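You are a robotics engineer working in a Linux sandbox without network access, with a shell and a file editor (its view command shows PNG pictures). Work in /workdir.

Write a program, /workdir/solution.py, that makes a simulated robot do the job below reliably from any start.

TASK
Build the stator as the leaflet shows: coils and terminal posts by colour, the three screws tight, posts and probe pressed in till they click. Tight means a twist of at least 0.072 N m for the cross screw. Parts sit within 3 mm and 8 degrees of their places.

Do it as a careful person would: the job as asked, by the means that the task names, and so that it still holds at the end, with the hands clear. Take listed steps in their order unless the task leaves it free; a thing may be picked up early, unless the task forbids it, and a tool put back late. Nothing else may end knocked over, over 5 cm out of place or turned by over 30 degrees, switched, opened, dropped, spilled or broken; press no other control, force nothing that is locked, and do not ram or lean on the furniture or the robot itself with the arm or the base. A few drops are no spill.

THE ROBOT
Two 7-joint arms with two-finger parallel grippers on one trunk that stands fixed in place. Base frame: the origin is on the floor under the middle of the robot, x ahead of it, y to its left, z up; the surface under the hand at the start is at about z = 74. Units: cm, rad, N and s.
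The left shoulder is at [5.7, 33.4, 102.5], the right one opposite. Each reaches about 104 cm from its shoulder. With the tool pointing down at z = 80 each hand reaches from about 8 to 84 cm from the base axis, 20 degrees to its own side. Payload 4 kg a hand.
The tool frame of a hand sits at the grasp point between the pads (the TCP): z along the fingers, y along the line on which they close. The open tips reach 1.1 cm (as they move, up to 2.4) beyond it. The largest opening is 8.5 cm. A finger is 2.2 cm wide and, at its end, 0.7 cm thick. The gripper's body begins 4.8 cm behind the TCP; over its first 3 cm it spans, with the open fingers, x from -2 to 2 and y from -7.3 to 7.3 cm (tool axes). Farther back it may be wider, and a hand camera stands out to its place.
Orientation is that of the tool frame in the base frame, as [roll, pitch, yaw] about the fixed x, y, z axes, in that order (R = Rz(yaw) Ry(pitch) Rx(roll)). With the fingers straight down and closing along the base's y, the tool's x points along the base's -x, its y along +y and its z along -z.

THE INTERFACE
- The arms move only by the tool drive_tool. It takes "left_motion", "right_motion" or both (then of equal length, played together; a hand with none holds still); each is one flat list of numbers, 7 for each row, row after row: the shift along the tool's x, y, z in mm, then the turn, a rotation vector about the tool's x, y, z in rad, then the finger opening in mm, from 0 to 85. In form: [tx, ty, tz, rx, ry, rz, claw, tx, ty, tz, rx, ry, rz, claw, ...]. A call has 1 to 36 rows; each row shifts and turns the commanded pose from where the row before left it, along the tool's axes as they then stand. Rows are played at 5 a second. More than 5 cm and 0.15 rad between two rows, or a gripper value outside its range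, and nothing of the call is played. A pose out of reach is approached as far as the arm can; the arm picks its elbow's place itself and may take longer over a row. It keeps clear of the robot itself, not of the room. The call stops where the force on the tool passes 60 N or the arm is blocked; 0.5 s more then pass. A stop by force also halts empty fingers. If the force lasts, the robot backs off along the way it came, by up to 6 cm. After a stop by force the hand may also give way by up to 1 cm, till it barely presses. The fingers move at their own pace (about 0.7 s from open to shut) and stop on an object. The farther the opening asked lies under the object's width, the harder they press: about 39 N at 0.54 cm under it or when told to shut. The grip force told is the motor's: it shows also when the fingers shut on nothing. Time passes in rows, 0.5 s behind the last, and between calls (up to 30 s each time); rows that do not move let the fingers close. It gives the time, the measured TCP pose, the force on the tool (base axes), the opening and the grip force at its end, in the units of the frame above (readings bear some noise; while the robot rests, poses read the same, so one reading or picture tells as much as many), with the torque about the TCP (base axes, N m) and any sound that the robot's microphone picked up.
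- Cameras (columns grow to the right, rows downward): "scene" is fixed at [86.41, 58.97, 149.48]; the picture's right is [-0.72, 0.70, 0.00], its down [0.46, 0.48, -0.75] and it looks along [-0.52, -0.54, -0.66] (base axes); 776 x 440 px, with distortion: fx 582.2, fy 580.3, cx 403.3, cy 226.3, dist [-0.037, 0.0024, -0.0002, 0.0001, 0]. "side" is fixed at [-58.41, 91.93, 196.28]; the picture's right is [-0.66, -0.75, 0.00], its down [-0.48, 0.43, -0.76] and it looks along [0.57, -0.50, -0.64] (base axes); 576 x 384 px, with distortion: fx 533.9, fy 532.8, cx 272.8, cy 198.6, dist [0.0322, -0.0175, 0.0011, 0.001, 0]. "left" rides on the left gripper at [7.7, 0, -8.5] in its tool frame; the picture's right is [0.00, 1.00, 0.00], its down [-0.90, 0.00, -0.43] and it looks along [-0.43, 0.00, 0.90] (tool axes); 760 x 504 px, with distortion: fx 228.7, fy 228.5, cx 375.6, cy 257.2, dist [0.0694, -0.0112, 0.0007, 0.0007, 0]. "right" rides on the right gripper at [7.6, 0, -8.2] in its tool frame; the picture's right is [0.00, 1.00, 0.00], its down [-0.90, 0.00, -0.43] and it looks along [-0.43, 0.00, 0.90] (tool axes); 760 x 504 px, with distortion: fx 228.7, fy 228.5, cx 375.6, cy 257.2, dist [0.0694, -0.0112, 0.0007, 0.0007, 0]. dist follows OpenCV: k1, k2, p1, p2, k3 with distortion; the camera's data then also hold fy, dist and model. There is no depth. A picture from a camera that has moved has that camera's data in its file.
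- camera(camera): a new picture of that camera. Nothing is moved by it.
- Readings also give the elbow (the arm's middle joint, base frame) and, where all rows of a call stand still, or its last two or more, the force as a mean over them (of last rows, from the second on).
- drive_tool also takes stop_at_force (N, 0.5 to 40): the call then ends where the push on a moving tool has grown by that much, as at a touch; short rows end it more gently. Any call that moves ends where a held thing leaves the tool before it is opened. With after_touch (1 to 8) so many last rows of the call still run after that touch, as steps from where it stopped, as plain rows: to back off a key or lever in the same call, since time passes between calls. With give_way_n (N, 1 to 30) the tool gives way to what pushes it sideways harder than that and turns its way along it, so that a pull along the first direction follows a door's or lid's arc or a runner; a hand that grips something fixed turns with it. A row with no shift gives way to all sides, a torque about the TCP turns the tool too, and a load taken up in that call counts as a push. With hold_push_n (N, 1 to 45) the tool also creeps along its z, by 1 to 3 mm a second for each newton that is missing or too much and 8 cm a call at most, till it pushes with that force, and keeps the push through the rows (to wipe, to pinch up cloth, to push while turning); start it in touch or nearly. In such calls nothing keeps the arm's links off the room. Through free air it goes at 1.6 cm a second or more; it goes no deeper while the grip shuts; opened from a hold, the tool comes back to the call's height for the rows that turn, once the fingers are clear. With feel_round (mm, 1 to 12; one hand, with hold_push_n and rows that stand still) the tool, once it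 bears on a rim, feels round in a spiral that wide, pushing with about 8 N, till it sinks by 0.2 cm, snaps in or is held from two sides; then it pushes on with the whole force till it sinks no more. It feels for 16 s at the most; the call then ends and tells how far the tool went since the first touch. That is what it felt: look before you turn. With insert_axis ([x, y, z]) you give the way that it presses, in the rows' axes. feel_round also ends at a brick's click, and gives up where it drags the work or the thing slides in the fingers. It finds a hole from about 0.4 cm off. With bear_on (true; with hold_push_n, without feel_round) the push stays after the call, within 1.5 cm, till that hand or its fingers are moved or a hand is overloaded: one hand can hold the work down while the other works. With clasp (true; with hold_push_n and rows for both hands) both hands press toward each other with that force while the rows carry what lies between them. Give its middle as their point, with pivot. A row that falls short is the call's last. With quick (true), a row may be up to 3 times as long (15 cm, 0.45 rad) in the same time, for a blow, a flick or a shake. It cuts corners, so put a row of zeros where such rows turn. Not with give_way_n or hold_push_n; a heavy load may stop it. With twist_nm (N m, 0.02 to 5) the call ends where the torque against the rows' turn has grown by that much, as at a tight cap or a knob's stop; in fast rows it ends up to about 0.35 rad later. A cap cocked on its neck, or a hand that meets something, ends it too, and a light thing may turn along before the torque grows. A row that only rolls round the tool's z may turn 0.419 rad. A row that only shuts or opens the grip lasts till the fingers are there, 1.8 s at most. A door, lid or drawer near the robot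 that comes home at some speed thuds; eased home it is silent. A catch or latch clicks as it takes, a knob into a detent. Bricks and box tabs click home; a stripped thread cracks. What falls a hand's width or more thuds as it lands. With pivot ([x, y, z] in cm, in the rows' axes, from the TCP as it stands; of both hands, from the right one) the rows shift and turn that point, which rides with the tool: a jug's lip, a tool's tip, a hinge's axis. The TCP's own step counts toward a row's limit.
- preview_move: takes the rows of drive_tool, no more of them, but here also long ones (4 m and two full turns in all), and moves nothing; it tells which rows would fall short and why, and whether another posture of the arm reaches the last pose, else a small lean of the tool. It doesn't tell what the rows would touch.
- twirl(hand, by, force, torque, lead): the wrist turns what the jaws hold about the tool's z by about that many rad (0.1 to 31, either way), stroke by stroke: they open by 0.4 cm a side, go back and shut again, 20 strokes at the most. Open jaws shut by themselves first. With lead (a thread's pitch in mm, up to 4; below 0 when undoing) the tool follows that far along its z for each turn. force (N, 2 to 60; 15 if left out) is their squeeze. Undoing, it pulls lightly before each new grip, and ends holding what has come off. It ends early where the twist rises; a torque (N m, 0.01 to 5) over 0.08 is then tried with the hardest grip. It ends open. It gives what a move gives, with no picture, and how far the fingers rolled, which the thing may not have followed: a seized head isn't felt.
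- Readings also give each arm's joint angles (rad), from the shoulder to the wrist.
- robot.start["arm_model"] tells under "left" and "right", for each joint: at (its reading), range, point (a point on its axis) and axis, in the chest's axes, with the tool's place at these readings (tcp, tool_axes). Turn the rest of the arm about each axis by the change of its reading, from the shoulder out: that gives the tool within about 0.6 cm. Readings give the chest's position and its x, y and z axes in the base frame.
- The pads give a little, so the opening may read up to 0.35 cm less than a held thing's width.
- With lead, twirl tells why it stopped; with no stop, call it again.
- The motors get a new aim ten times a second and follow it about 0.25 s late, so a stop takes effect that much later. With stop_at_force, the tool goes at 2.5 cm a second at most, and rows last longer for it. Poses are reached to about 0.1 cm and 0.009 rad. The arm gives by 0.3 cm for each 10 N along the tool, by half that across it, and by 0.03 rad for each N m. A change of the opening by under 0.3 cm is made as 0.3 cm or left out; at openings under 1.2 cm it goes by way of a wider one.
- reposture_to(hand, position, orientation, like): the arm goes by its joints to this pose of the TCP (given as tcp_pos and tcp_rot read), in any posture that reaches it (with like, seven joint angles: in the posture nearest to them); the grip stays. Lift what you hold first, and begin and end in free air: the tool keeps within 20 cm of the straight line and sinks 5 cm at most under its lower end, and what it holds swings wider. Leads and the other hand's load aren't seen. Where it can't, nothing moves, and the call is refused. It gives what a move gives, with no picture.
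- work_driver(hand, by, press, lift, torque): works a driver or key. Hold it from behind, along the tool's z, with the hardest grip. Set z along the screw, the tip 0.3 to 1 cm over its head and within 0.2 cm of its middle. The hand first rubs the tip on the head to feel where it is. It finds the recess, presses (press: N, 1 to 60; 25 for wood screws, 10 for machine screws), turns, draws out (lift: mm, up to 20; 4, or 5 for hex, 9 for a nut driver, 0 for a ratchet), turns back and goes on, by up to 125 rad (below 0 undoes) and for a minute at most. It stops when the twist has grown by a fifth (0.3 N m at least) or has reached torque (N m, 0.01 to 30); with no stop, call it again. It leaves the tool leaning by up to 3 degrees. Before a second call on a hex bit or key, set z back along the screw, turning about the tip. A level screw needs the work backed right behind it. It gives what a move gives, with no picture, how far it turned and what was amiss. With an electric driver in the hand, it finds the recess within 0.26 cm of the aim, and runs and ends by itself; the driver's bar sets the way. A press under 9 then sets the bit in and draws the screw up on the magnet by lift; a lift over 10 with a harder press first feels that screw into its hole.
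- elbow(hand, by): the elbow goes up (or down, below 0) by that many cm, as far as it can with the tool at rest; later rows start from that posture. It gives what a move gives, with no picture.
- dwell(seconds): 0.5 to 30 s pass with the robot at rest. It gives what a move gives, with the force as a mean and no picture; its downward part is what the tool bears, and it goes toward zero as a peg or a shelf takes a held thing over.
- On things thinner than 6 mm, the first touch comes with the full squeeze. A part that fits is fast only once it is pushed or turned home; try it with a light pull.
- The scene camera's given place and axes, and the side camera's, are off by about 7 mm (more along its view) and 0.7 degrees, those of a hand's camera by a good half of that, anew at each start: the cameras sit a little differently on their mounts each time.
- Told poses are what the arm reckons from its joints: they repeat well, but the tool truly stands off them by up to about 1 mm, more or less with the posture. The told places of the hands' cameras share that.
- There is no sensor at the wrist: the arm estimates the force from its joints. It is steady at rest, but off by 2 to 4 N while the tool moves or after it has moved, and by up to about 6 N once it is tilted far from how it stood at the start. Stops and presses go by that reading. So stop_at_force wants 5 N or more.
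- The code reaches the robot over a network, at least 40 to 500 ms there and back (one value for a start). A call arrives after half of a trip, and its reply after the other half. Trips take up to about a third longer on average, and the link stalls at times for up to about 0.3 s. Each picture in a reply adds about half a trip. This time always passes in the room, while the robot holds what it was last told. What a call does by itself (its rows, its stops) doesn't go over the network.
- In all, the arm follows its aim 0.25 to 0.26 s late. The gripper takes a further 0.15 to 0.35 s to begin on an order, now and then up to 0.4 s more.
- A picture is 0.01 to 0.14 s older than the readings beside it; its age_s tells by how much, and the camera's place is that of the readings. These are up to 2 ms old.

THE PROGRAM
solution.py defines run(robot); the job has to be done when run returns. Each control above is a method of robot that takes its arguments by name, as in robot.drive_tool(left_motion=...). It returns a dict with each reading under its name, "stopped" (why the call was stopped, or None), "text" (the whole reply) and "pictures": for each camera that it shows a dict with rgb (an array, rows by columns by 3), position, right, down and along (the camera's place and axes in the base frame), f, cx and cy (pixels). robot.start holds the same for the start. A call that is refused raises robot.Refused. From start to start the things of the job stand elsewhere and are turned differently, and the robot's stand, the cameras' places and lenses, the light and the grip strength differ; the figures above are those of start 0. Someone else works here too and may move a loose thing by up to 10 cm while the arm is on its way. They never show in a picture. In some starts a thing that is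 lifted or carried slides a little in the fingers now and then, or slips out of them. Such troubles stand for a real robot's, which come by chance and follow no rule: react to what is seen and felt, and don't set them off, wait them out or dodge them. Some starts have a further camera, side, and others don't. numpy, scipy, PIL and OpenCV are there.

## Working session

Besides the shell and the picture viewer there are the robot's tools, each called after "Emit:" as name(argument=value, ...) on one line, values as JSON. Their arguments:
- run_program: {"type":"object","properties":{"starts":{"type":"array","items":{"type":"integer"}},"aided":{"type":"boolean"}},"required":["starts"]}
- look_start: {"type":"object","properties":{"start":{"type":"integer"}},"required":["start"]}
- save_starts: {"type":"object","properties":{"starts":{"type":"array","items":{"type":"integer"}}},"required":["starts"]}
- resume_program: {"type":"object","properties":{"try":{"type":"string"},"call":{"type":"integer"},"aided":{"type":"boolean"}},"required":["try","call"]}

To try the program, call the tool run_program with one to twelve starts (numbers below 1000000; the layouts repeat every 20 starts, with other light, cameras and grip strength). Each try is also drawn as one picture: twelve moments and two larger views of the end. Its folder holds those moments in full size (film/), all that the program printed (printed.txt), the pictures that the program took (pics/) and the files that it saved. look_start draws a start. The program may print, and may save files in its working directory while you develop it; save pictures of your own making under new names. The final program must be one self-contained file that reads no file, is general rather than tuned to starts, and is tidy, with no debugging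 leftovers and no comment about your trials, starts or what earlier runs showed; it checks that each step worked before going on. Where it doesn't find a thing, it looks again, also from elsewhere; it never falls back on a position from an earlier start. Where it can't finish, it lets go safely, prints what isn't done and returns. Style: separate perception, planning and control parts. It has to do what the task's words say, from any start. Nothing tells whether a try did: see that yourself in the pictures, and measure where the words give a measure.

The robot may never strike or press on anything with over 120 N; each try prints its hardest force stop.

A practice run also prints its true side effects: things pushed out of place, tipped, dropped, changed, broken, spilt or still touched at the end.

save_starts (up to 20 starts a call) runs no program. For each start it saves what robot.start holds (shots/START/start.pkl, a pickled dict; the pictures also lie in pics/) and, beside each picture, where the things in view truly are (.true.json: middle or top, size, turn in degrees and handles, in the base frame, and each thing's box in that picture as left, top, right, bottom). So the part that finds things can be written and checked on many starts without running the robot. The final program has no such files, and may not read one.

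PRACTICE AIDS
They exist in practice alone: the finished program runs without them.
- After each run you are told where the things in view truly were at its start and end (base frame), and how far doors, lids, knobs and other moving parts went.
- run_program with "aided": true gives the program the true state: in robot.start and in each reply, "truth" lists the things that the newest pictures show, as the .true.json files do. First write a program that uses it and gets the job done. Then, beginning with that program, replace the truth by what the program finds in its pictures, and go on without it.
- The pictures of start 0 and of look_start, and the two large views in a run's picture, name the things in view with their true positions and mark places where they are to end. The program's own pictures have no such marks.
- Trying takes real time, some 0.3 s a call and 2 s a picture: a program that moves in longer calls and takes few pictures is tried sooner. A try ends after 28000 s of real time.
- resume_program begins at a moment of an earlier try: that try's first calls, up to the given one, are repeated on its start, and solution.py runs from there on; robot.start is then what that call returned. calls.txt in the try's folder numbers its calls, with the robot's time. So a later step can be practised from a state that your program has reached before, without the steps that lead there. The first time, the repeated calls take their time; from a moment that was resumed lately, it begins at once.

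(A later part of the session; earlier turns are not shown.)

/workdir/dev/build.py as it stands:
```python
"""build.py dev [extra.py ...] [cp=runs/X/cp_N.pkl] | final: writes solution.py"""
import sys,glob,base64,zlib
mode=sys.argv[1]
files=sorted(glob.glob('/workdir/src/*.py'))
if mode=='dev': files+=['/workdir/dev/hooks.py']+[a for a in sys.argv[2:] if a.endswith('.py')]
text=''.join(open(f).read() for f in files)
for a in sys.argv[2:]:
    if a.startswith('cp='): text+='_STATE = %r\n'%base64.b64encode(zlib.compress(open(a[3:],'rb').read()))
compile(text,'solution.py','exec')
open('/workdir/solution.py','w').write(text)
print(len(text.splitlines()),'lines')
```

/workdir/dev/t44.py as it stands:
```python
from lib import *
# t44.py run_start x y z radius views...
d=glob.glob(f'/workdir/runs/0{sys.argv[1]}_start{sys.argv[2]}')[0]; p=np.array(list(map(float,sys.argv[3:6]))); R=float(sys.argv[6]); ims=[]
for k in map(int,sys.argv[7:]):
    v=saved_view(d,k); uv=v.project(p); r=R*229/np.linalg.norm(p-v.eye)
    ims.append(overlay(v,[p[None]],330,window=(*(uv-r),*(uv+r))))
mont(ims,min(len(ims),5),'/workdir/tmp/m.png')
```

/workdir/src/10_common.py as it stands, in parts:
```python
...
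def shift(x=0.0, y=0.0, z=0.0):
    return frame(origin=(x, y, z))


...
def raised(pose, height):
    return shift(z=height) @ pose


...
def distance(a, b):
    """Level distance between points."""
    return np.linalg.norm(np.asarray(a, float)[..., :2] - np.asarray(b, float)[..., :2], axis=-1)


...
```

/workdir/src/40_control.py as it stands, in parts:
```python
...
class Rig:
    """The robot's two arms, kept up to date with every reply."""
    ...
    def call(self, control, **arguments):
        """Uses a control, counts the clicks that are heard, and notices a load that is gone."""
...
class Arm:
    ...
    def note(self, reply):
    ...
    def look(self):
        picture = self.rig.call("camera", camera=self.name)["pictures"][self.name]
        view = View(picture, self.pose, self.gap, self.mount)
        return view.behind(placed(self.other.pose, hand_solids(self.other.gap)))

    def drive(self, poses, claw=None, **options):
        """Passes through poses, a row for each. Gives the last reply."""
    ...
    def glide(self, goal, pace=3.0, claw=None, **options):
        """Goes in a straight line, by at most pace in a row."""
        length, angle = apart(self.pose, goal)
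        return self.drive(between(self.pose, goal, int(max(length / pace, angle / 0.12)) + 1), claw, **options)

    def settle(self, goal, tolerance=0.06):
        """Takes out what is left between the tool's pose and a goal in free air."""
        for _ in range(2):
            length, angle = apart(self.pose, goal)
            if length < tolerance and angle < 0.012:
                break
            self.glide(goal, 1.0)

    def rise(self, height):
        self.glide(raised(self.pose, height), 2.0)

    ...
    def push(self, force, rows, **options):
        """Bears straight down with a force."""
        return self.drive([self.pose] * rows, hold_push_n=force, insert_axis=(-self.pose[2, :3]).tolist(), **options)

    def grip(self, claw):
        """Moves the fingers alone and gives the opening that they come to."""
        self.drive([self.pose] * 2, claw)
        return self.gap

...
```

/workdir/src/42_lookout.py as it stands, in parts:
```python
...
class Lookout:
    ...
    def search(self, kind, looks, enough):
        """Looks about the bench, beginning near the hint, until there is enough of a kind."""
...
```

```bash
cd /workdir; sed -n 246,266p runs/043_start58/calls.txt; sed -n 252,266p runs/043_start49/calls.txt; cat dev/exp/e18.py | head -30; grep -h -E "inserted|felt|head at|pick probe" runs/04[13]_start*/log.txt runs/038_start*/log.txt | awk '/pick probe/{p=1;printf "\n";next} p&&/inserted|felt/{printf "%s ", $0} /head at/{if(p)printf "%s",$0; p=0}' | sed -E 's/\[[0-9]+ t=[0-9]+ v[0-9]+\]//g; s/ +/ /g' | cut -c1-200
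```

```text
246 562.9 s drive_tool
247 564.4 s drive_tool
248 565.9 s drive_tool
249 568.4 s reposture_to
250 575.7 s reposture_to
251 579.1 s reposture_to
252 580.9 s reposture_to
253 581.1 s camera
254 582.6 s drive_tool
255 583.5 s drive_tool
256 587.3 s drive_tool
257 588.9 s drive_tool
258 589.9 s drive_tool
259 591.1 s drive_tool
260 592.6 s drive_tool
261 594.0 s drive_tool
262 594.9 s drive_tool
263 595.8 s drive_tool
264 599.8 s drive_tool
265 601.0 s drive_tool
266 602.5 s drive_tool
252 508.3 s drive_tool
253 509.7 s drive_tool
254 514.0 s reposture_to
255 517.7 s reposture_to
256 517.8 s camera
257 519.1 s drive_tool
258 519.8 s drive_tool
259 523.7 s drive_tool
260 525.0 s drive_tool
261 526.0 s drive_tool
262 527.1 s drive_tool
263 528.3 s drive_tool
264 529.5 s drive_tool
265 530.3 s drive_tool
266 534.1 s drive_tool


def _hand_over(self, giver, taker, grasp, tool):
    waiting = taker.pose
    taker.glide(tool @ shift(z=-BACK_OFF), 1.5)
    met = taker.glide(tool, 0.6, stop_at_force=7)["stopped"]
    taker.settle(tool)
    note("at", (inverse(tool) @ taker.pose)[:3, 3], met, taker.force, giver.force, giver.held.middle, giver.held.pose[:3, 2])
    taker.look(); note_truth(self.rig, giver.held); giver.look(); note_truth(self.rig, giver.held)
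    ok = taker.close_on(grasp)
    note("closed", ok, taker.gap, taker.force, giver.force)
    taker.look(); note_truth(self.rig, giver.held); giver.look()
    taker.grip(grasp.width + 0.6)
    taker.glide(tool @ shift(z=1.0), 0.15, stop_at_force=6)
    note("touch", (inverse(tool) @ taker.pose)[:3, 3], taker.force, giver.force)
    taker.look(); note_truth(self.rig, giver.held); giver.look()
    ok = taker.close_on(grasp)
    note("closed", ok, taker.gap, taker.force, giver.force)
    taker.look(); note_truth(self.rig, giver.held); giver.look()
    raise KeyError
Handler.hand_over = _hand_over
_run = run
def run(robot):
    try: _run(robot)
    except KeyError: pass

 inserted [ 0.03 -0.04 0.82] [-0.5 -2.6 1.2] felt [-0.22 -0.01 0.27] [-0.1 -5.6 6.1] head at probe 0.41 [0. 0.3 0.3] 0.72
 inserted [0.02 0.02 1.62] [0.4 0.4 3.2] felt [ 0.01 -0.18 0.93] [0.4 0.7 1.6] head at probe 0.84 [0.6 1.3 1.4] 0.71
 inserted [ 0.02 -0.03 2.46] [-2.2 -2.7 3.9] felt [-0.06 0.01 1.04] [-0.8 -1.8 2.7] head at probe 0.95 [-2.2 -1.8 3.8] 0.71



 inserted [-0.01 -0.04 1.52] [ 0.6 -0.2 0.4] felt [-0.01 0.09 0.95] [-0.4 0.4 -1.9] head at probe 0.84 [1.1 1.1 0.7] 0.71
 inserted [-0.08 -0.08 1.62] [-0.1 1.8 -0.6] felt [-0.04 -0.08 1.03] [-1.8 1.7 -1.5] head at probe 0.93 [-0.4 0.6 -1.7] 0.71
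 inserted [ 0.04 -0.04 0.81] [ 0.6 -0.5 0.5] felt [-0.27 -0.01 0.27] [2.2 0.3 5.4] head at probe 0.49 [-0.8 -0.2 1.6] 0.75
 inserted [0.06 0.01 2.52] [ 0.4 -1.1 -0.8] felt [0.41 0.07 2.03] [-1.7 2.7 6.9] inserted [0.01 0.04 2.02] [0. 0.5 0.8] felt [ 0.1 -0.42 1.61] [-2.1 3.5 5.4] head at probe 2.34 [ 0.2 -0.9 -1.6] 0.71
 inserted [ 0.01 -0.01 1.49] [ 1.5 -0.9 1.6] felt [ 0.03 -0.03 0.82] [0.9 0.6 0.6] head at probe 0.81 [ 1.1 -0.5 0.2] 0.74
 inserted [0.09 0.01 1.51] [ 0.4 2.3 -0.1] felt [0.13 0.11 0.62] [-1.2 -0.9 7. ] head at probe 0.78 [-1.1 1.1 -0.4] 0.71
 inserted [0.02 0. 1.39] [ 0.8 -1. -1.4] felt [ 0.29 -0.05 0.44] [-15.4 -0.8 10. ] head at probe 0.56 [ 0.5 -0.9 0. ] 0.71
 inserted [-0. -0.01 0.79] [1.9 2.6 1. ] felt [ 0.09 -0.12 0.4 ] [-2.3 9.6 6.9] head at probe 0.67 [ 2.3 -0.2 1.1] 0.71
 inserted [0.05 0.05 1.63] [2.9 1.2 0.7] felt [-0.06 -0.09 0.97] [ 1.7 0.2 -0.9] head at probe 0.91 [ 1.3 -0.5 0. ] 0.71
 inserted [-0.01 0.01 0.81] [0.5 1.4 3. ] felt [-0.16 -0.05 0.3 ] [2.2 2. 7.3] head at probe 0.48 [1. 0.4 2.5] 0.71
 inserted [0.09 0.03 1.33] [-0.4 -0.9 -0.9] felt [0.02 0.15 0.5 ] [-0.6 -1.9 7.9] head at probe 0.75 [0.5 1.2 0.3] 0.71
 inserted [-0. 0.07 2.27] [-2.1 3.1 -1.2] felt [-0. 0.14 1.49] [-1.4 0.5 -0.4] head at probe 1.5 [ 0.8 -0.8 0.2] 0.71
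 inserted [ 0.02 -0.06 2.5 ] [0.2 0.1 0.9] felt [ 0.04 -0.02 0.98] [-0.1 1.2 0.5] head at probe 0.8 [ 0.5 -0.6 0.5] 0.71

 inserted [ 0.04 -0.03 1.36] [-0.5 -0.7 -4.1] felt [0.15 0.03 0.57] [-4.1 -2.6 9.5] head at probe 0.65 [ 0.8 -0.7 1.6] 0.71
 inserted [-0.04 0.03 2.36] [2.4 0.9 4. ] felt [-0. 0.03 0.84] [1.2 0.8 2.5] head at probe 0.72 [2. 0. 2.5] 0.71
 inserted [ 0.03 -0.05 1.38] [ 0.9 0. -1.3] felt [-0.01 -0.16 0.74] [-0.7 0.1 -1.4] head at probe 0.71 [-0.5 0.6 0. ] 0.71

 inserted [-0.01 0.03 2.26] [ 2.1 -1.9 2.6] felt [-0.06 0.07 1.43] [ 3. -2.7 0.5] head at probe 1.52 [ 1.1 -1.3 0.7] 0.71
 inserted [ 0.01 -0.03 1.04] [2.8 1.4 1.7] felt [ 0.02 -0.09 0.39] [4.4 1.2 6.9] head at probe 0.5 [ 4.1 -0.3 0.7] 0.71
 inserted [-0.03 0.03 2.38] [0.4 1.6 1.5] felt [ 0.05 -0.02 0.95] [1.4 0.5 2.5] head at probe 0.83 [-0.1 0.5 0.9] 0.71
 inserted [ 0.01 -0.03 1.57] [-0.5 -1.5 -0.5] felt [ 0.06 -0.1 0.99] [-0.6 -0.6 -0.4] head at probe 0.93 [ 0.9 -1.7 -2.1] 0.7
```

```bash
cd /workdir; cat > dev/t69.py <<'EOF'
import glob,re,numpy as np,sys
for f in sorted(glob.glob('/workdir/runs/038_start*/log.txt')+glob.glob('/workdir/runs/04[1-9]_start*/log.txt')):
    cur=[];tr=''
    for l in open(f):
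        if '] pick ' in l: cur=[]
        m=re.search(r'truth (cross screw|\w+ terminal post|temperature probe) \[(.*?)\] tilt (\d+)',l)
        if m: cur.append('T(%s|%s)'%(' '.join(m[2].split()),m[3]))
        m=re.search(r'\] (inserted|felt) \[(.*?)\]',l)
        if m:
            v=np.array(m[2].split(),float); cur.append(f"{m[1][0]}{v[2]:.2f}"+(f"/{np.hypot(*v[:2]):.2f}{why}" if m[1]=='felt' else ''))
        if 'since the first touch' in l: why='N' if 'None' in l else 'H' if 'two sides' in l else '?'+l.split(':',1)[1][:60]
        m=re.search(r'head at (.*?) (\S+) \[',l)
        if m and cur:
            if sys.argv[1] in m[1] and (len(sys.argv)>2 or any(c[0]=='f' for c in cur) or float(m[2])<-.4): print(f.split('/')[3][1:],' '.join(cur[-7:]),'head',m[2])
            cur=[]
EOF
python dev/t69.py screw; echo; python dev/t69.py post; echo;  python dev/t69.py probe | cut -c1-140
```

```text
38_start21 T(0.03 0.05 -0.19|1) i0.47 f0.17/0.34H head -0.07
38_start21 T(-0.05 0.05 -0.32|1) i0.33 f0.29/0.09H head -0.03
38_start21 T(-0.03 -0.05 -0.09|0) i1.30 f0.03/0.29H head -0.04
38_start24 T(0.13 -0.01 0.19|0) i0.81 f-0.36/0.28H head -0.17
38_start25 T(0.09 0.05 -0.|1) i1.08 f-0.01/0.14H head -0.08
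38_start26 T(-0.13 0.14 0.13|2) i0.95 f-0.10/0.14H head -0.2
38_start27 T(0.06 0.04 0.01|1) i1.06 f-0.05/0.07H head -0.15
38_start27 T(-0.01 0.01 0.04|0) i0.96 f-0.09/0.21H head -0.19
38_start31 T(0.01 0.08 0.02|0) i1.76 f1.61/0.18N T(-0.11 -0.01 0.2|8) i1.73 f0.29/0.59H head -0.13
41_start35 T(0.06 -0.01 -0.07|0) i1.19 f0.05/0.24H head -0.07
41_start35 T(0.03 0. -0.03|0) i1.13 f0.03/0.27H head -0.07
41_start37 T(-0.08 -0.03 -0.17|1) i1.39 f0.20/0.17H head 0.03
41_start37 T(0.06 0.07 -0.03|0) i1.23 f0.17/0.42H head 0.03
41_start37 T(0.13 -0.07 0.02|1) i1.27 f0.09/0.30H head 0.0
41_start38 T(0.09 -0.03 0.12|1) i1.00 f0.21/0.35H head 0.03
41_start39 T(-0.07 0.02 0.06|2) i0.99 f-0.17/0.12H head -0.06
41_start43 i1.06 f-0.04/0.19H head -0.04
43_start42 T(-0.14 -0.07 -0.04|2) i1.12 f0.30/0.17H head 0.22
43_start42 T(-0.01 -0.08 -0.13|0) i1.24 f1.18/0.13N T(-0.05 -0.05 -0.04|2) i1.12 f-0.01/0.53H head -0.19
43_start46 T(-0.06 0.11 -0.13|2) i1.07 f0.11/0.09H head -0.07
43_start46 T(-0.04 -0.26 0.05|1) i1.04 f-0.19/0.44H head -0.09
43_start48 T(0.02 0.02 0.03|0) i1.06 f-0.14/0.21H head -0.06
43_start48 T(0.07 -0.07 0.06|1) i0.96 f-0.17/0.16H head -0.05
43_start49 T(-0.05 0.05 0.52|1) i-0.18 head -0.66
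43_start49 T(-0.2 0.01 -0.09|6) i1.09 f0.22/0.41H head 0.29
43_start50 T(0.05 -0.02 0.|0) i1.18 f-0.06/0.09H head -0.05
43_start50 T(-0.04 -0.02 0.03|0) i1.19 f0.38/0.36H head -0.02
43_start50 T(-0.15 0.08 -0.14|9) i1.16 f-0.04/0.17H head -0.12
43_start51 T(-0.01 -0.02 0.21|1) i0.95 f-0.21/0.22H head -0.08
43_start52 T(0. 0.05 0.08|0) i1.07 f-0.08/0.17H head -0.11
43_start58 T(0.04 0.05 0.04|1) i0.11 head -0.71

38_start21 T(0.03 -0.03 -0.09|0) i0.97 f0.29/0.11H head 0.12
38_start21 T(0.01 -0. -0.12|0) i0.86 f0.29/0.19H head 0.11
38_start25 T(-0.02 0.04 -0.05|0) i0.78 f0.15/0.11H head 0.09
38_start25 T(-0.04 0.05 0.04|0) i0.90 f0.08/0.11H head 0.12
38_start26 T(-0.18 0.12 0.1|0) i0.88 f0.12/0.19H head -0.01
38_start27 T(-0. -0.08 -0.|1) i0.77 f0.14/0.11H head 0.03
38_start27 T(-0. 0.02 -0.|1) i0.73 f0.16/0.21H head 0.04
38_start27 T(0.02 -0. -0.02|0) i0.78 f0.10/0.10H head 0.05
38_start28 T(-0.01 -0.09 0.01|0) i0.71 f0.10/0.11H head 0.08
38_start28 T(-0.08 -0.07 -0.22|0) i0.39 f0.33/0.15N head 0.13
41_start34 T(0. 0.04 -0.03|0) i0.74 f0.12/0.17N head 0.11
41_start35 T(0.11 0. 0.03|0) i0.83 f0.20/0.16H head 0.1
41_start35 T(0.03 0.02 -0.1|0) i0.91 f0.28/0.04H head 0.1
41_start35 T(0.02 0.01 0.07|0) i0.87 f0.09/0.11H head 0.07
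41_start37 T(-0.05 -0.05 0.05|0) i1.02 f0.28/0.15H head 0.18
41_start37 T(-0.13 -0.03 -0.02|0) i0.83 f0.27/0.21H head 0.19
41_start38 T(-0.05 0.02 0.12|0) i0.57 f-0.06/0.08H head 0.06
41_start39 T(-0.07 -0.02 -0.05|0) i0.89 f0.32/0.09H head 0.19
43_start33 T(-0.03 0. 0.1|0) i0.69 f0.10/0.16H head 0.11
43_start33 T(0.05 -0.05 0.1|0) i0.71 f0.09/0.08H head 0.12
43_start42 T(-0.2 0.04 -0.34|0) i1.20 f0.42/0.23H head 0.03
43_start42 T(-0.13 -0.01 -0.07|0) i0.95 f0.14/0.24H head 0.04
43_start42 T(-0.08 -0.09 -0.13|0) i1.03 f0.24/0.31H head 0.06
43_start44 T(-0.08 0.08 -0.03|0) i0.72 f0.12/0.15N head 0.15
43_start45 T(0.08 0.01 0.05|0) i0.75 f0.14/0.16H head 0.11
43_start46 T(0.07 0.04 -0.06|0) i0.90 f0.10/0.07H head -0.07
43_start46 T(-0.17 0.08 -0.12|0) i0.43 f0.23/0.30H head 0.08
43_start47 T(0.02 -0.05 0.03|0) i0.77 f0.01/0.19H head 0.08
43_start47 T(0.08 -0.08 -0.04|0) i0.81 f0.15/0.06H head 0.07
43_start48 T(0.07 -0.02 -0.15|0) i0.91 f0.22/0.10H head 0.11
43_start49 T(0.01 0.03 0.02|0) i0.76 f0.11/0.01H head 0.14
43_start50 T(-0.02 0.08 -0.09|1) i0.84 f0.15/0.22N head 0.13
43_start50 T(0.03 0.04 -0.08|0) i0.74 f0.20/0.15H head 0.17
43_start51 T(-0.09 -0.01 0.12|1) i0.70 f0.11/0.04H head 0.12
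43_start51 T(-0. -0.04 0.06|1) i0.72 f0.10/0.15H head 0.11

38_start20 T(-0.05 -0.04 -0.11|2) i1.36 f0.57/0.15N head 0.65
38_start21 T(0.1 -0.01 -0.11|1) i2.36 f0.84/0.03H head 0.72
38_start23 T(0.09 -0.02 -0.15|1) i1.38 f0.74/0.16H head 0.71
38_start25 T(-0.08 0.09 0.08|1) i2.26 f1.43/0.09H head 1.52
38_start26 T(0.06 0.15 0.05|1) i1.04 f0.39/0.09N head 0.5
38_start27 T(0.05 -0.06 -0.07|1) i2.38 f0.95/0.05H head 0.83
38_start28 T(0.1 -0.14 -0.06|1) i1.57 f0.99/0.12H head 0.93
41_start34 T(-0.01 0. -0.05|1) i0.82 f0.27/0.22N head 0.41
41_start35 T(0.03 0.09 -0.02|1) i1.62 f0.93/0.18H head 0.84
41_start37 T(0.03 0. -0.1|0) i2.46 f1.04/0.06H head 0.95
41_start38 T(-0.04 0.03 -0.08|1) i1.52 f0.95/0.09H head 0.84
41_start39 T(0.06 0. -0.12|1) i1.62 f1.03/0.09H head 0.93
43_start33 T(0.01 -0. -0.02|1) i0.81 f0.27/0.27N head 0.49
43_start42 T(-0.08 -0.09 -0.15|1) i2.52 f2.03/0.42N T(-0.14 -0.16 0.45|5) i2.02 f1.61/0.43N head 2.34
43_start44 T(-0.16 0.01 -0.02|1) i1.49 f0.82/0.04H head 0.81
43_start45 T(0.09 -0.13 0.03|1) i1.51 f0.62/0.17N head 0.78
43_start46 T(0.03 0.1 -0.01|1) i1.39 f0.44/0.29N head 0.56
43_start47 T(0.07 0. -0.|1) i0.79 f0.40/0.15N head 0.67
43_start48 T(-0. 0.02 -0.12|1) i1.63 f0.97/0.11H head 0.91
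43_start49 T(-0.03 -0.06 -0.04|1) i0.81 f0.30/0.17N head 0.48
43_start50 T(0.02 -0.07 -0.04|1) i1.33 f0.50/0.15N head 0.75
43_start51 T(-0.03 -0.07 0.04|1) i2.27 f1.49/0.14H head 1.5
43_start52 T(0. -0.15 -0.13|3) i2.50 f0.98/0.04H head 0.8
```

```bash
cd /workdir; cat > dev/exp/e19.py <<'EOF'


def run(robot):
    rig = Rig(robot)
    arm = min(rig.arms, key=lambda a: a.pose[2, 3])
    arm.claw = 0
    def see(what):
        arm.look()
        note(what, arm.pose[:3, 3], arm.gap, arm.force, [(t["centre"], t["tilt"]) for t in rig.last["truth"] if t["name"] == "cross screw" and t["centre"][2] > 76])
    see("inserted")
    arm.grip(arm.gap + 0.6)
    see("opened")
    for k in range(3):
        arm.rise(1.0)
        see("risen")
    arm.grip(0)
    see("shut")
EOF
python dev/build.py dev dev/exp/e19.py
```

```text
3032 lines
```

Emit:
resume_program(try="043_start58", call=256, aided=true)

```text
start 58: the program ran to its end; ended at 596 s after 11 calls; force stops 0; side effects: none; picture: runs/044_start58/film.png
truly, at the start (base frame, cm): stator housing middle [57.5, -9.9, 77.3], turned 175.0 degrees; red stator coil middle [43.2, -4.3, 77.1], turned 62.0 degrees; yellow stator coil middle [67.4, 14.2, 77.1], turned 33.0 degrees; blue stator coil middle [54.9, 28.0, 77.1], turned -65.0 degrees; red stator coil middle [57.5, 19.5, 77.1], turned -134.0 degrees; yellow stator coil middle [63.5, 3.6, 77.1], turned -67.0 degrees; blue stator coil middle [43.0, 5.3, 77.1], turned -28.0 degrees; connection ring middle [38.0, -29.9, 74.9], turned -71.0 degrees; cross screw middle [70.8, -13.9, 74.3], turned -48.0 degrees; cross screw middle [58.1, -32.4, 74.3], turned -112.0 degrees; cross screw middle [69.2, -29.1, 74.3], turned -39.0 degrees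; red terminal post middle [73.2, -45.5, 74.7], turned 41.0 degrees; yellow terminal post middle [71.5, -50.5, 74.7], turned -109.0 degrees; blue terminal post middle [57.4, -37.0, 74.7], turned -163.0 degrees; temperature probe middle [67.2, -58.9, 74.7], turned -89.0 degrees; cross screwdriver middle [46.4, -46.2, 75.5], turned -8.0 degrees
truly, at the end (base frame, cm): stator housing middle [57.0, -10.5, 77.3], turned -180.0 degrees; red stator coil middle [60.2, -10.5, 78.4], turned 2.0 degrees; yellow stator coil middle [58.6, -7.7, 78.4], turned 61.0 degrees; blue stator coil middle [55.4, -7.7, 78.4], turned 119.0 degrees; red stator coil middle [53.7, -10.5, 78.4], turned 179.0 degrees; yellow stator coil middle [55.4, -13.3, 78.4], turned -119.0 degrees; blue stator coil middle [58.6, -13.4, 78.4], turned -60.0 degrees; connection ring middle [57.0, -9.6, 81.5], turned -180.0 degrees; cross screw middle [70.8, -13.9, 74.3], turned -48.0 degrees; cross screw middle [52.0, -14.0, 81.2], turned 99.0 degrees; red terminal post middle [73.2, -45.5, 74.7], turned 41.0 degrees; yellow terminal post middle [71.5, -50.5, 74.7], turned -109.0 degrees; blue terminal post middle [57.4, -37.0, 74.7], turned -163.0 degrees; temperature probe middle [67.2, -58.9, 74.7], turned -89.0 degrees; cross screwdriver middle [46.4, -46.2, 75.5], turned -8.0 degrees; leaflet middle [87.0, -3.0, 87.3], turned -82.0 degrees
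```

```bash
cd /workdir; cat runs/044_start58/log.txt | cut -c1-220; tail -14 runs/044_start58/calls.txt
```

```text
[1 t=0 v1] inserted [ 52.32 -13.08  84.09] 0.89 [-2.1  0.7 -1.4] [([52.3, -13.1, 81.4], 1)]
[3 t=589 v2] opened [ 52.47 -13.17  84.6 ] 1.49 [-1.7  1.3  7. ] [([52.0, -14.0, 81.2], 0)]
[5 t=591 v3] risen [ 52.33 -13.17  85.2 ] 1.49 [-1.4  1.7  0.8] [([52.0, -14.0, 81.2], 0)]
[7 t=592 v4] risen [ 52.32 -13.17  86.15] 1.49 [ 0.2  1.2 -1.4] [([52.0, -14.0, 81.2], 0)]
[9 t=593 v5] risen [ 52.28 -13.13  87.08] 1.49 [-0.7  1.7 -2.1] [([52.0, -14.0, 81.2], 0)]
[11 t=595 v6] shut [ 52.29 -13.15  87.13] 0.0 [-0.5  2.1 -2.2] [([52.0, -14.0, 81.2], 0)]
254 582.6 s drive_tool
255 583.5 s drive_tool
256 587.3 s drive_tool
257 587.5 s camera
258 589.4 s drive_tool
259 589.7 s camera
260 590.7 s drive_tool
261 590.9 s camera
262 592.1 s drive_tool
263 592.3 s camera
264 593.4 s drive_tool
265 593.6 s camera
266 595.2 s drive_tool
267 595.4 s camera
```

```bash
cd /workdir/dev; python t44.py 44 58 52.3 -13.1 81.6 3.5 1 2 3 5; cat ../runs/044_start58/printed.txt | tail -5; ls ../runs/044_start58/film
```

```text
00_0s.png
01_39s.png
02_69s.png
03_125s.png
04_158s.png
05_187s.png
06_237s.png
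07_278s.png
08_343s.png
09_426s.png
10_502s.png
11_596s.png
```

View /workdir/tmp/m.png

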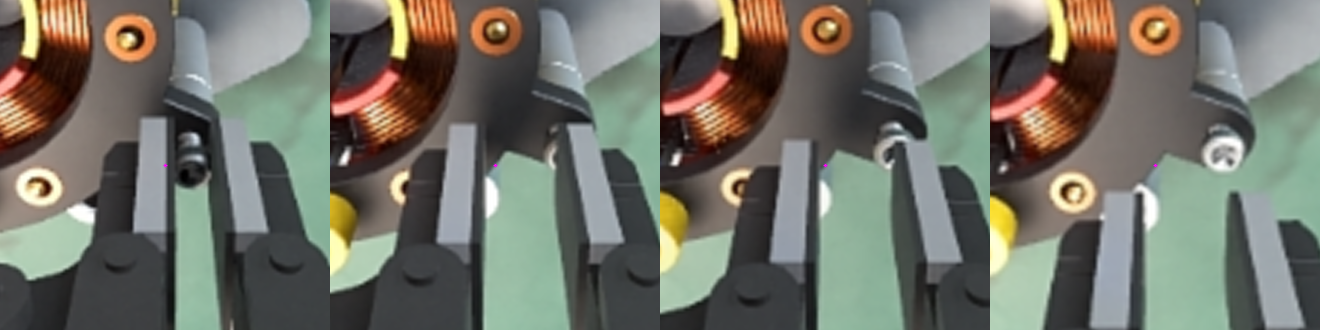

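```bash
cd /workdir; cat > dev/exp/e19.py <<'EOF'


def run(robot):
    rig = Rig(robot)
    arm = min(rig.arms, key=lambda a: a.pose[2, 3])
    arm.claw = 0
    def see(what):
        arm.look()
        print(what, arm.pose[:3, 3], arm.gap, arm.force, [(t["centre"], t["tilt"]) for t in rig.last["truth"] if t["name"] in ("cross screw", "stator housing") and t["centre"][2] > 76])
    see("inserted")
    print(rig.call("dwell", seconds=2)["text"])
    see("dwelt")
    print(arm.drive([arm.pose] * 2)["text"])
    see("still rows")
    r = arm.drive([arm.pose] * 2, 0.8)
    see("claw .8")
    r = arm.drive([arm.pose] * 2, 1.2)
    see("claw 1.2")
    r = arm.drive([arm.pose] * 2, 1.5)
    see("claw 1.5")
EOF
python dev/build.py dev dev/exp/e19.py
```

```text
3035 lines
```

Emit:
resume_program(try="043_start58", call=256, aided=true)

```text
start 58: the program ran to its end; ended at 598 s after 11 calls; force stops 0; side effects: none; picture: runs/045_start58/film.png
truly, at the start (base frame, cm): stator housing middle [57.5, -9.9, 77.3], turned 175.0 degrees; red stator coil middle [43.2, -4.3, 77.1], turned 62.0 degrees; yellow stator coil middle [67.4, 14.2, 77.1], turned 33.0 degrees; blue stator coil middle [54.9, 28.0, 77.1], turned -65.0 degrees; red stator coil middle [57.5, 19.5, 77.1], turned -134.0 degrees; yellow stator coil middle [63.5, 3.6, 77.1], turned -67.0 degrees; blue stator coil middle [43.0, 5.3, 77.1], turned -28.0 degrees; connection ring middle [38.0, -29.9, 74.9], turned -71.0 degrees; cross screw middle [70.8, -13.9, 74.3], turned -48.0 degrees; cross screw middle [58.1, -32.4, 74.3], turned -112.0 degrees; cross screw middle [69.2, -29.1, 74.3], turned -39.0 degrees; red terminal post middle [73.2, -45.5, 74.7], turned 41.0 degrees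; yellow terminal post middle [71.5, -50.5, 74.7], turned -109.0 degrees; blue terminal post middle [57.4, -37.0, 74.7], turned -163.0 degrees; temperature probe middle [67.2, -58.9, 74.7], turned -89.0 degrees; cross screwdriver middle [46.4, -46.2, 75.5], turned -8.0 degrees
truly, at the end (base frame, cm): stator housing middle [57.5, -9.9, 77.3], turned 175.0 degrees; red stator coil middle [60.7, -10.1, 78.4], turned -7.0 degrees; yellow stator coil middle [59.5, -7.3, 78.4], turned 56.0 degrees; blue stator coil middle [56.2, -7.0, 78.4], turned 116.0 degrees; red stator coil middle [54.4, -9.6, 78.4], turned 175.0 degrees; yellow stator coil middle [55.7, -12.5, 78.4], turned -124.0 degrees; blue stator coil middle [58.9, -12.8, 78.4], turned -65.0 degrees; connection ring middle [57.6, -9.1, 81.5], turned 175.0 degrees; cross screw middle [70.8, -13.9, 74.3], turned -48.0 degrees; cross screw middle [52.3, -13.0, 81.2], turned 180.0 degrees; red terminal post middle [73.2, -45.5, 74.7], turned 41.0 degrees; yellow terminal post middle [71.5, -50.5, 74.7], turned -109.0 degrees; blue terminal post middle [57.4, -37.0, 74.7], turned -163.0 degrees; temperature probe middle [67.2, -58.9, 74.7], turned -89.0 degrees; cross screwdriver middle [46.4, -46.2, 75.5], turned -8.0 degrees; leaflet middle [87.0, -3.0, 87.3], turned -82.0 degrees
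inserted [ 52.32 -13.08  84.09] 0.89 [-2.1  0.7 -1.4] [([57.5, -9.9, 77.3], 0), ([52.3, -13.1, 81.4], 1)]
clock: 590.5
left_tcp_pos: [52.33, -13.1, 84.13]
left_tcp_rot: [-3.136, -0.002, -0.593]
left_ft_force: [-1.8, 0.2, -1.0]
left_mean force: [-1.88, 0.31, -1.39]
left_torque: [0.13, -0.42, 0.11]
left_finger_gap: 0.89
left_grasp_force: 42.1
left_joint angles: [0.777, 1.005, -0.017, 0.887, 0.023, 1.248, -0.201]
left_elbow: [31.72, 8.49, 125.01]
right_tcp_pos: [33.97, -46.98, 105.01]
right_tcp_rot: [3.14, 0.0, -3.14]
right_ft_force: [0.3, -0.2, -1.6]
right_mean force: [0.34, -0.16, -1.61]
right_torque: [0.08, -0.01, 0.08]
right_finger_gap: 1.58
right_grasp_force: 0.1
right_joint angles: [-0.41, 0.024, 0.061, 1.824, -0.003, 1.295, -2.667]
right_elbow: [6.7, -33.89, 144.51]
chest position: [-0.01, -0.0, 102.49]
chest axes: [[1.0, 0.0, 0.0], [0.0, 1.0, 0.0], [0.0, 0.0, 1.0]]
dwelt [ 52.33 -13.1   84.13] 0.89 [-1.8  0.2 -1. ] [([57.5, -9.9, 77.3], 0), ([52.3, -13.1, 81.4], 1)]
clock: 592.1
left_tcp_pos: [52.33, -13.1, 84.13]
left_tcp_rot: [-3.136, -0.002, -0.593]
left_ft_force: [-1.8, 0.4, -1.4]
left_mean force: [-1.84, 0.29, -1.36]
left_torque: [0.09, -0.41, 0.11]
left_finger_gap: 0.89
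left_grasp_force: 41.5
left_joint angles: [0.777, 1.005, -0.017, 0.887, 0.023, 1.248, -0.201]
left_elbow: [31.72, 8.49, 125.01]
right_tcp_pos: [33.97, -46.98, 105.01]
right_tcp_rot: [3.14, 0.0, -3.14]
right_ft_force: [0.4, -0.1, -1.6]
right_mean force: [0.35, -0.15, -1.57]
right_torque: [0.09, -0.01, 0.08]
right_finger_gap: 1.58
right_grasp_force: 0.1
right_joint angles: [-0.41, 0.024, 0.061, 1.824, -0.003, 1.295, -2.667]
right_elbow: [6.7, -33.89, 144.51]
left joints allow a turn about the tool's z of: [3.665, -3.142]
chest position: [-0.01, -0.0, 102.49]
chest axes: [[1.0, 0.0, 0.0], [0.0, 1.0, 0.0], [0.0, 0.0, 1.0]]
still rows [ 52.33 -13.1   84.13] 0.89 [-1.8  0.4 -1.4] [([57.5, -9.9, 77.3], 0), ([52.3, -13.1, 81.4], 1)]
claw .8 [ 52.38 -13.03  84.12] 0.89 [-1.5  2.5 -1.7] [([57.5, -9.9, 77.3], 0), ([52.3, -13.0, 81.2], 0)]
claw 1.2 [ 52.32 -13.16  84.15] 1.16 [-2.1  0.5 -1. ] [([57.5, -9.9, 77.3], 0), ([52.3, -13.0, 81.2], 0)]
claw 1.5 [ 52.33 -13.15  84.15] 1.49 [-2.1  0.2 -1.7] [([57.5, -9.9, 77.3], 0), ([52.3, -13.0, 81.2], 0)]
```

```bash
cd /workdir; cat > dev/exp/e19.py <<'EOF'


def run(robot):
    rig = Rig(robot)
    arm = min(rig.arms, key=lambda a: a.pose[2, 3])
    arm.claw = 0
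    rng = np.random.default_rng(1)
    home = arm.pose.copy()
    def state():
        rig.call("camera", camera="left")
        d = {t["name"]: t for t in rig.last["truth"] if t["name"] in ("cross screw", "stator housing") and t["centre"][2] > 76}
        return d
    out = []
    for k in range(36):
        staged = k < 14
        h = arm.pose[2, 3] - home[2, 3]
        z0 = state()["cross screw"]["centre"][2]
        if staged:
            arm.grip(0.8)
        arm.grip(1.49)
        d = state()
        ok = "cross screw" in d and distance(d["cross screw"]["centre"], (52.3, -13.0)) < .2 and distance(d["stator housing"]["centre"], (57.5, -9.9)) < .15
        out.append(f"{'S' if staged else 'D'}{z0}{'' if ok else ' BLOW ' + str([(t['centre']) for t in d.values()])}")
        if not ok: break
        arm.glide(raised(home, -0.2), 0.3); arm.settle(raised(home, -0.2))
        arm.grip(0)
        arm.rise(0.8)
        arm.glide(shift(*rng.uniform(-.06, .06, 2), rng.uniform(-0.1, 0.2)) @ home, 0.15, stop_at_force=6)
    print(" ".join(out))
EOF
python dev/build.py dev dev/exp/e19.py
```

```text
3044 lines
```

Emit:
resume_program(try="043_start58", call=256, aided=true)

```text
start 58: the program ran to its end; ended at 591 s after 4 calls; force stops 0; side effects: none; picture: runs/046_start58/film.png
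truly, at the start (base frame, cm): stator housing middle [57.5, -9.9, 77.3], turned 175.0 degrees; red stator coil middle [43.2, -4.3, 77.1], turned 62.0 degrees; yellow stator coil middle [67.4, 14.2, 77.1], turned 33.0 degrees; blue stator coil middle [54.9, 28.0, 77.1], turned -65.0 degrees; red stator coil middle [57.5, 19.5, 77.1], turned -134.0 degrees; yellow stator coil middle [63.5, 3.6, 77.1], turned -67.0 degrees; blue stator coil middle [43.0, 5.3, 77.1], turned -28.0 degrees; connection ring middle [38.0, -29.9, 74.9], turned -71.0 degrees; cross screw middle [70.8, -13.9, 74.3], turned -48.0 degrees; cross screw middle [58.1, -32.4, 74.3], turned -112.0 degrees; cross screw middle [69.2, -29.1, 74.3], turned -39.0 degrees; red terminal post middle [73.2, -45.5, 74.7], turned 41.0 degrees; yellow terminal post middle [71.5, -50.5, 74.7], turned -109.0 degrees; blue terminal post middle [57.4, -37.0, 74.7], turned -163.0 degrees; temperature probe middle [67.2, -58.9, 74.7], turned -89.0 degrees; cross screwdriver middle [46.4, -46.2, 75.5], turned -8.0 degrees
truly, at the end (base frame, cm): stator housing middle [57.5, -9.9, 77.3], turned 175.0 degrees; red stator coil middle [60.7, -10.1, 78.4], turned -7.0 degrees; yellow stator coil middle [59.4, -7.3, 78.4], turned 58.0 degrees; blue stator coil middle [56.2, -7.0, 78.4], turned 117.0 degrees; red stator coil middle [54.3, -9.6, 78.4], turned 176.0 degrees; yellow stator coil middle [55.7, -12.6, 78.4], turned -122.0 degrees; blue stator coil middle [58.9, -12.8, 78.4], turned -64.0 degrees; connection ring middle [57.6, -9.0, 81.5], turned 176.0 degrees; cross screw middle [70.8, -13.9, 74.3], turned -48.0 degrees; cross screw middle [50.5, -11.7, 75.6], turned -157.0 degrees; red terminal post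 middle [73.2, -45.5, 74.7], turned 41.0 degrees; yellow terminal post middle [71.5, -50.5, 74.7], turned -109.0 degrees; blue terminal post middle [57.4, -37.0, 74.7], turned -163.0 degrees; temperature probe middle [67.2, -58.9, 74.7], turned -89.0 degrees; cross screwdriver middle [46.4, -46.2, 75.5], turned -8.0 degrees; leaflet middle [87.0, -3.0, 87.3], turned -82.0 degrees
S81.4 BLOW [[57.5, -9.9, 77.3]]
```

```bash
cd /workdir; cat > dev/exp/e19.py <<'EOF'


def run(robot):
    rig = Rig(robot)
    arm = min(rig.arms, key=lambda a: a.pose[2, 3])
    arm.claw = 0
    rng = np.random.default_rng(1)
    home = arm.pose.copy()
    def state():
        rig.call("camera", camera="left")
        d = {t["name"]: t for t in rig.last["truth"] if t["name"] in ("cross screw", "stator housing") and t["centre"][2] > 76}
        return d
    out = []
    for k in range(30):
        felt = k < 10
        h = arm.pose[2, 3] - home[2, 3]
        t0 = rig.clock
        if felt:
            r = arm.push(8, 3, feel_round=4)
            out.append(f"({'H' if r['stopped'] else 'N'}{rig.clock - t0:.0f}s {h:.2f}>{arm.pose[2, 3] - home[2, 3]:.2f})")
        z0 = state()["cross screw"]["centre"][2]
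        arm.grip(1.49)
        d = state()
        ok = "cross screw" in d and distance(d["cross screw"]["centre"], (52.3, -13.0)) < .2 and distance(d["stator housing"]["centre"], (57.5, -9.9)) < .25
        out.append(f"{'F' if felt else 'D'}{z0}{'' if ok else ' BLOW ' + str([(t['centre']) for t in d.values()])}")
        if not ok: break
        arm.glide(raised(home, -0.2), 0.3); arm.settle(raised(home, -0.2))
        arm.grip(0)
        arm.rise(0.8)
        arm.glide(shift(*rng.uniform(-.06, .06, 2), rng.uniform(-0.1, 0.2)) @ home, 0.15, stop_at_force=6)
    print(" ".join(out))
EOF
python dev/build.py dev dev/exp/e19.py
```

```text
3046 lines
```

Emit:
resume_program(try="043_start58", call=256, aided=true)

```text
start 58: the program ran to its end; ended at 739 s after 84 calls; force stops 0; side effects: none; picture: runs/047_start58/film.png
truly, at the start (base frame, cm): stator housing middle [57.5, -9.9, 77.3], turned 175.0 degrees; red stator coil middle [43.2, -4.3, 77.1], turned 62.0 degrees; yellow stator coil middle [67.4, 14.2, 77.1], turned 33.0 degrees; blue stator coil middle [54.9, 28.0, 77.1], turned -65.0 degrees; red stator coil middle [57.5, 19.5, 77.1], turned -134.0 degrees; yellow stator coil middle [63.5, 3.6, 77.1], turned -67.0 degrees; blue stator coil middle [43.0, 5.3, 77.1], turned -28.0 degrees; connection ring middle [38.0, -29.9, 74.9], turned -71.0 degrees; cross screw middle [70.8, -13.9, 74.3], turned -48.0 degrees; cross screw middle [58.1, -32.4, 74.3], turned -112.0 degrees; cross screw middle [69.2, -29.1, 74.3], turned -39.0 degrees; red terminal post middle [73.2, -45.5, 74.7], turned 41.0 degrees; yellow terminal post middle [71.5, -50.5, 74.7], turned -109.0 degrees; blue terminal post middle [57.4, -37.0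, 74.7], turned -163.0 degrees; temperature probe middle [67.2, -58.9, 74.7], turned -89.0 degrees; cross screwdriver middle [46.4, -46.2, 75.5], turned -8.0 degrees
truly, at the end (base frame, cm): stator housing middle [57.4, -9.9, 77.3], turned 175.0 degrees; red stator coil middle [60.6, -10.1, 78.4], turned -7.0 degrees; yellow stator coil middle [59.3, -7.3, 78.4], turned 56.0 degrees; blue stator coil middle [56.1, -6.9, 78.4], turned 116.0 degrees; red stator coil middle [54.2, -9.6, 78.4], turned 176.0 degrees; yellow stator coil middle [55.6, -12.5, 78.4], turned -125.0 degrees; blue stator coil middle [58.8, -12.8, 78.4], turned -66.0 degrees; connection ring middle [57.5, -9.0, 81.5], turned 175.0 degrees; cross screw middle [70.8, -13.9, 74.3], turned -48.0 degrees; cross screw middle [52.1, -12.9, 81.2], turned -123.0 degrees; red terminal post middle [73.2, -45.5, 74.7], turned 41.0 degrees; yellow terminal post middle [71.5, -50.5, 74.7], turned -109.0 degrees; blue terminal post middle [57.4, -37.0, 74.7], turned -163.0 degrees; temperature probe middle [67.2, -58.9, 74.7], turned -89.0 degrees; cross screwdriver middle [46.4, -46.2, 75.5], turned -8.0 degrees; leaflet middle [87.0, -3.0, 87.3], turned -82.0 degrees
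(H594s 0.00>-0.26) F81.2 (H7s -0.20>-0.22) F81.2 (H7s 0.90>-0.23) F81.2 (H8s 0.93>-0.25) F81.2 (H7s -0.22>-0.24) F81.2 (H8s 0.91>-0.24) F81.2 (H8s -0.20>-0.21) F81.2 (H8s -0.21>-0.23) F81.2 (H6s 0.11>-0.21) F81.2 (H7s -0.22>-0.23) F81.2 BLOW [[57.4, -9.9, 77.3], [52.1, -12.9, 81.2]]
```

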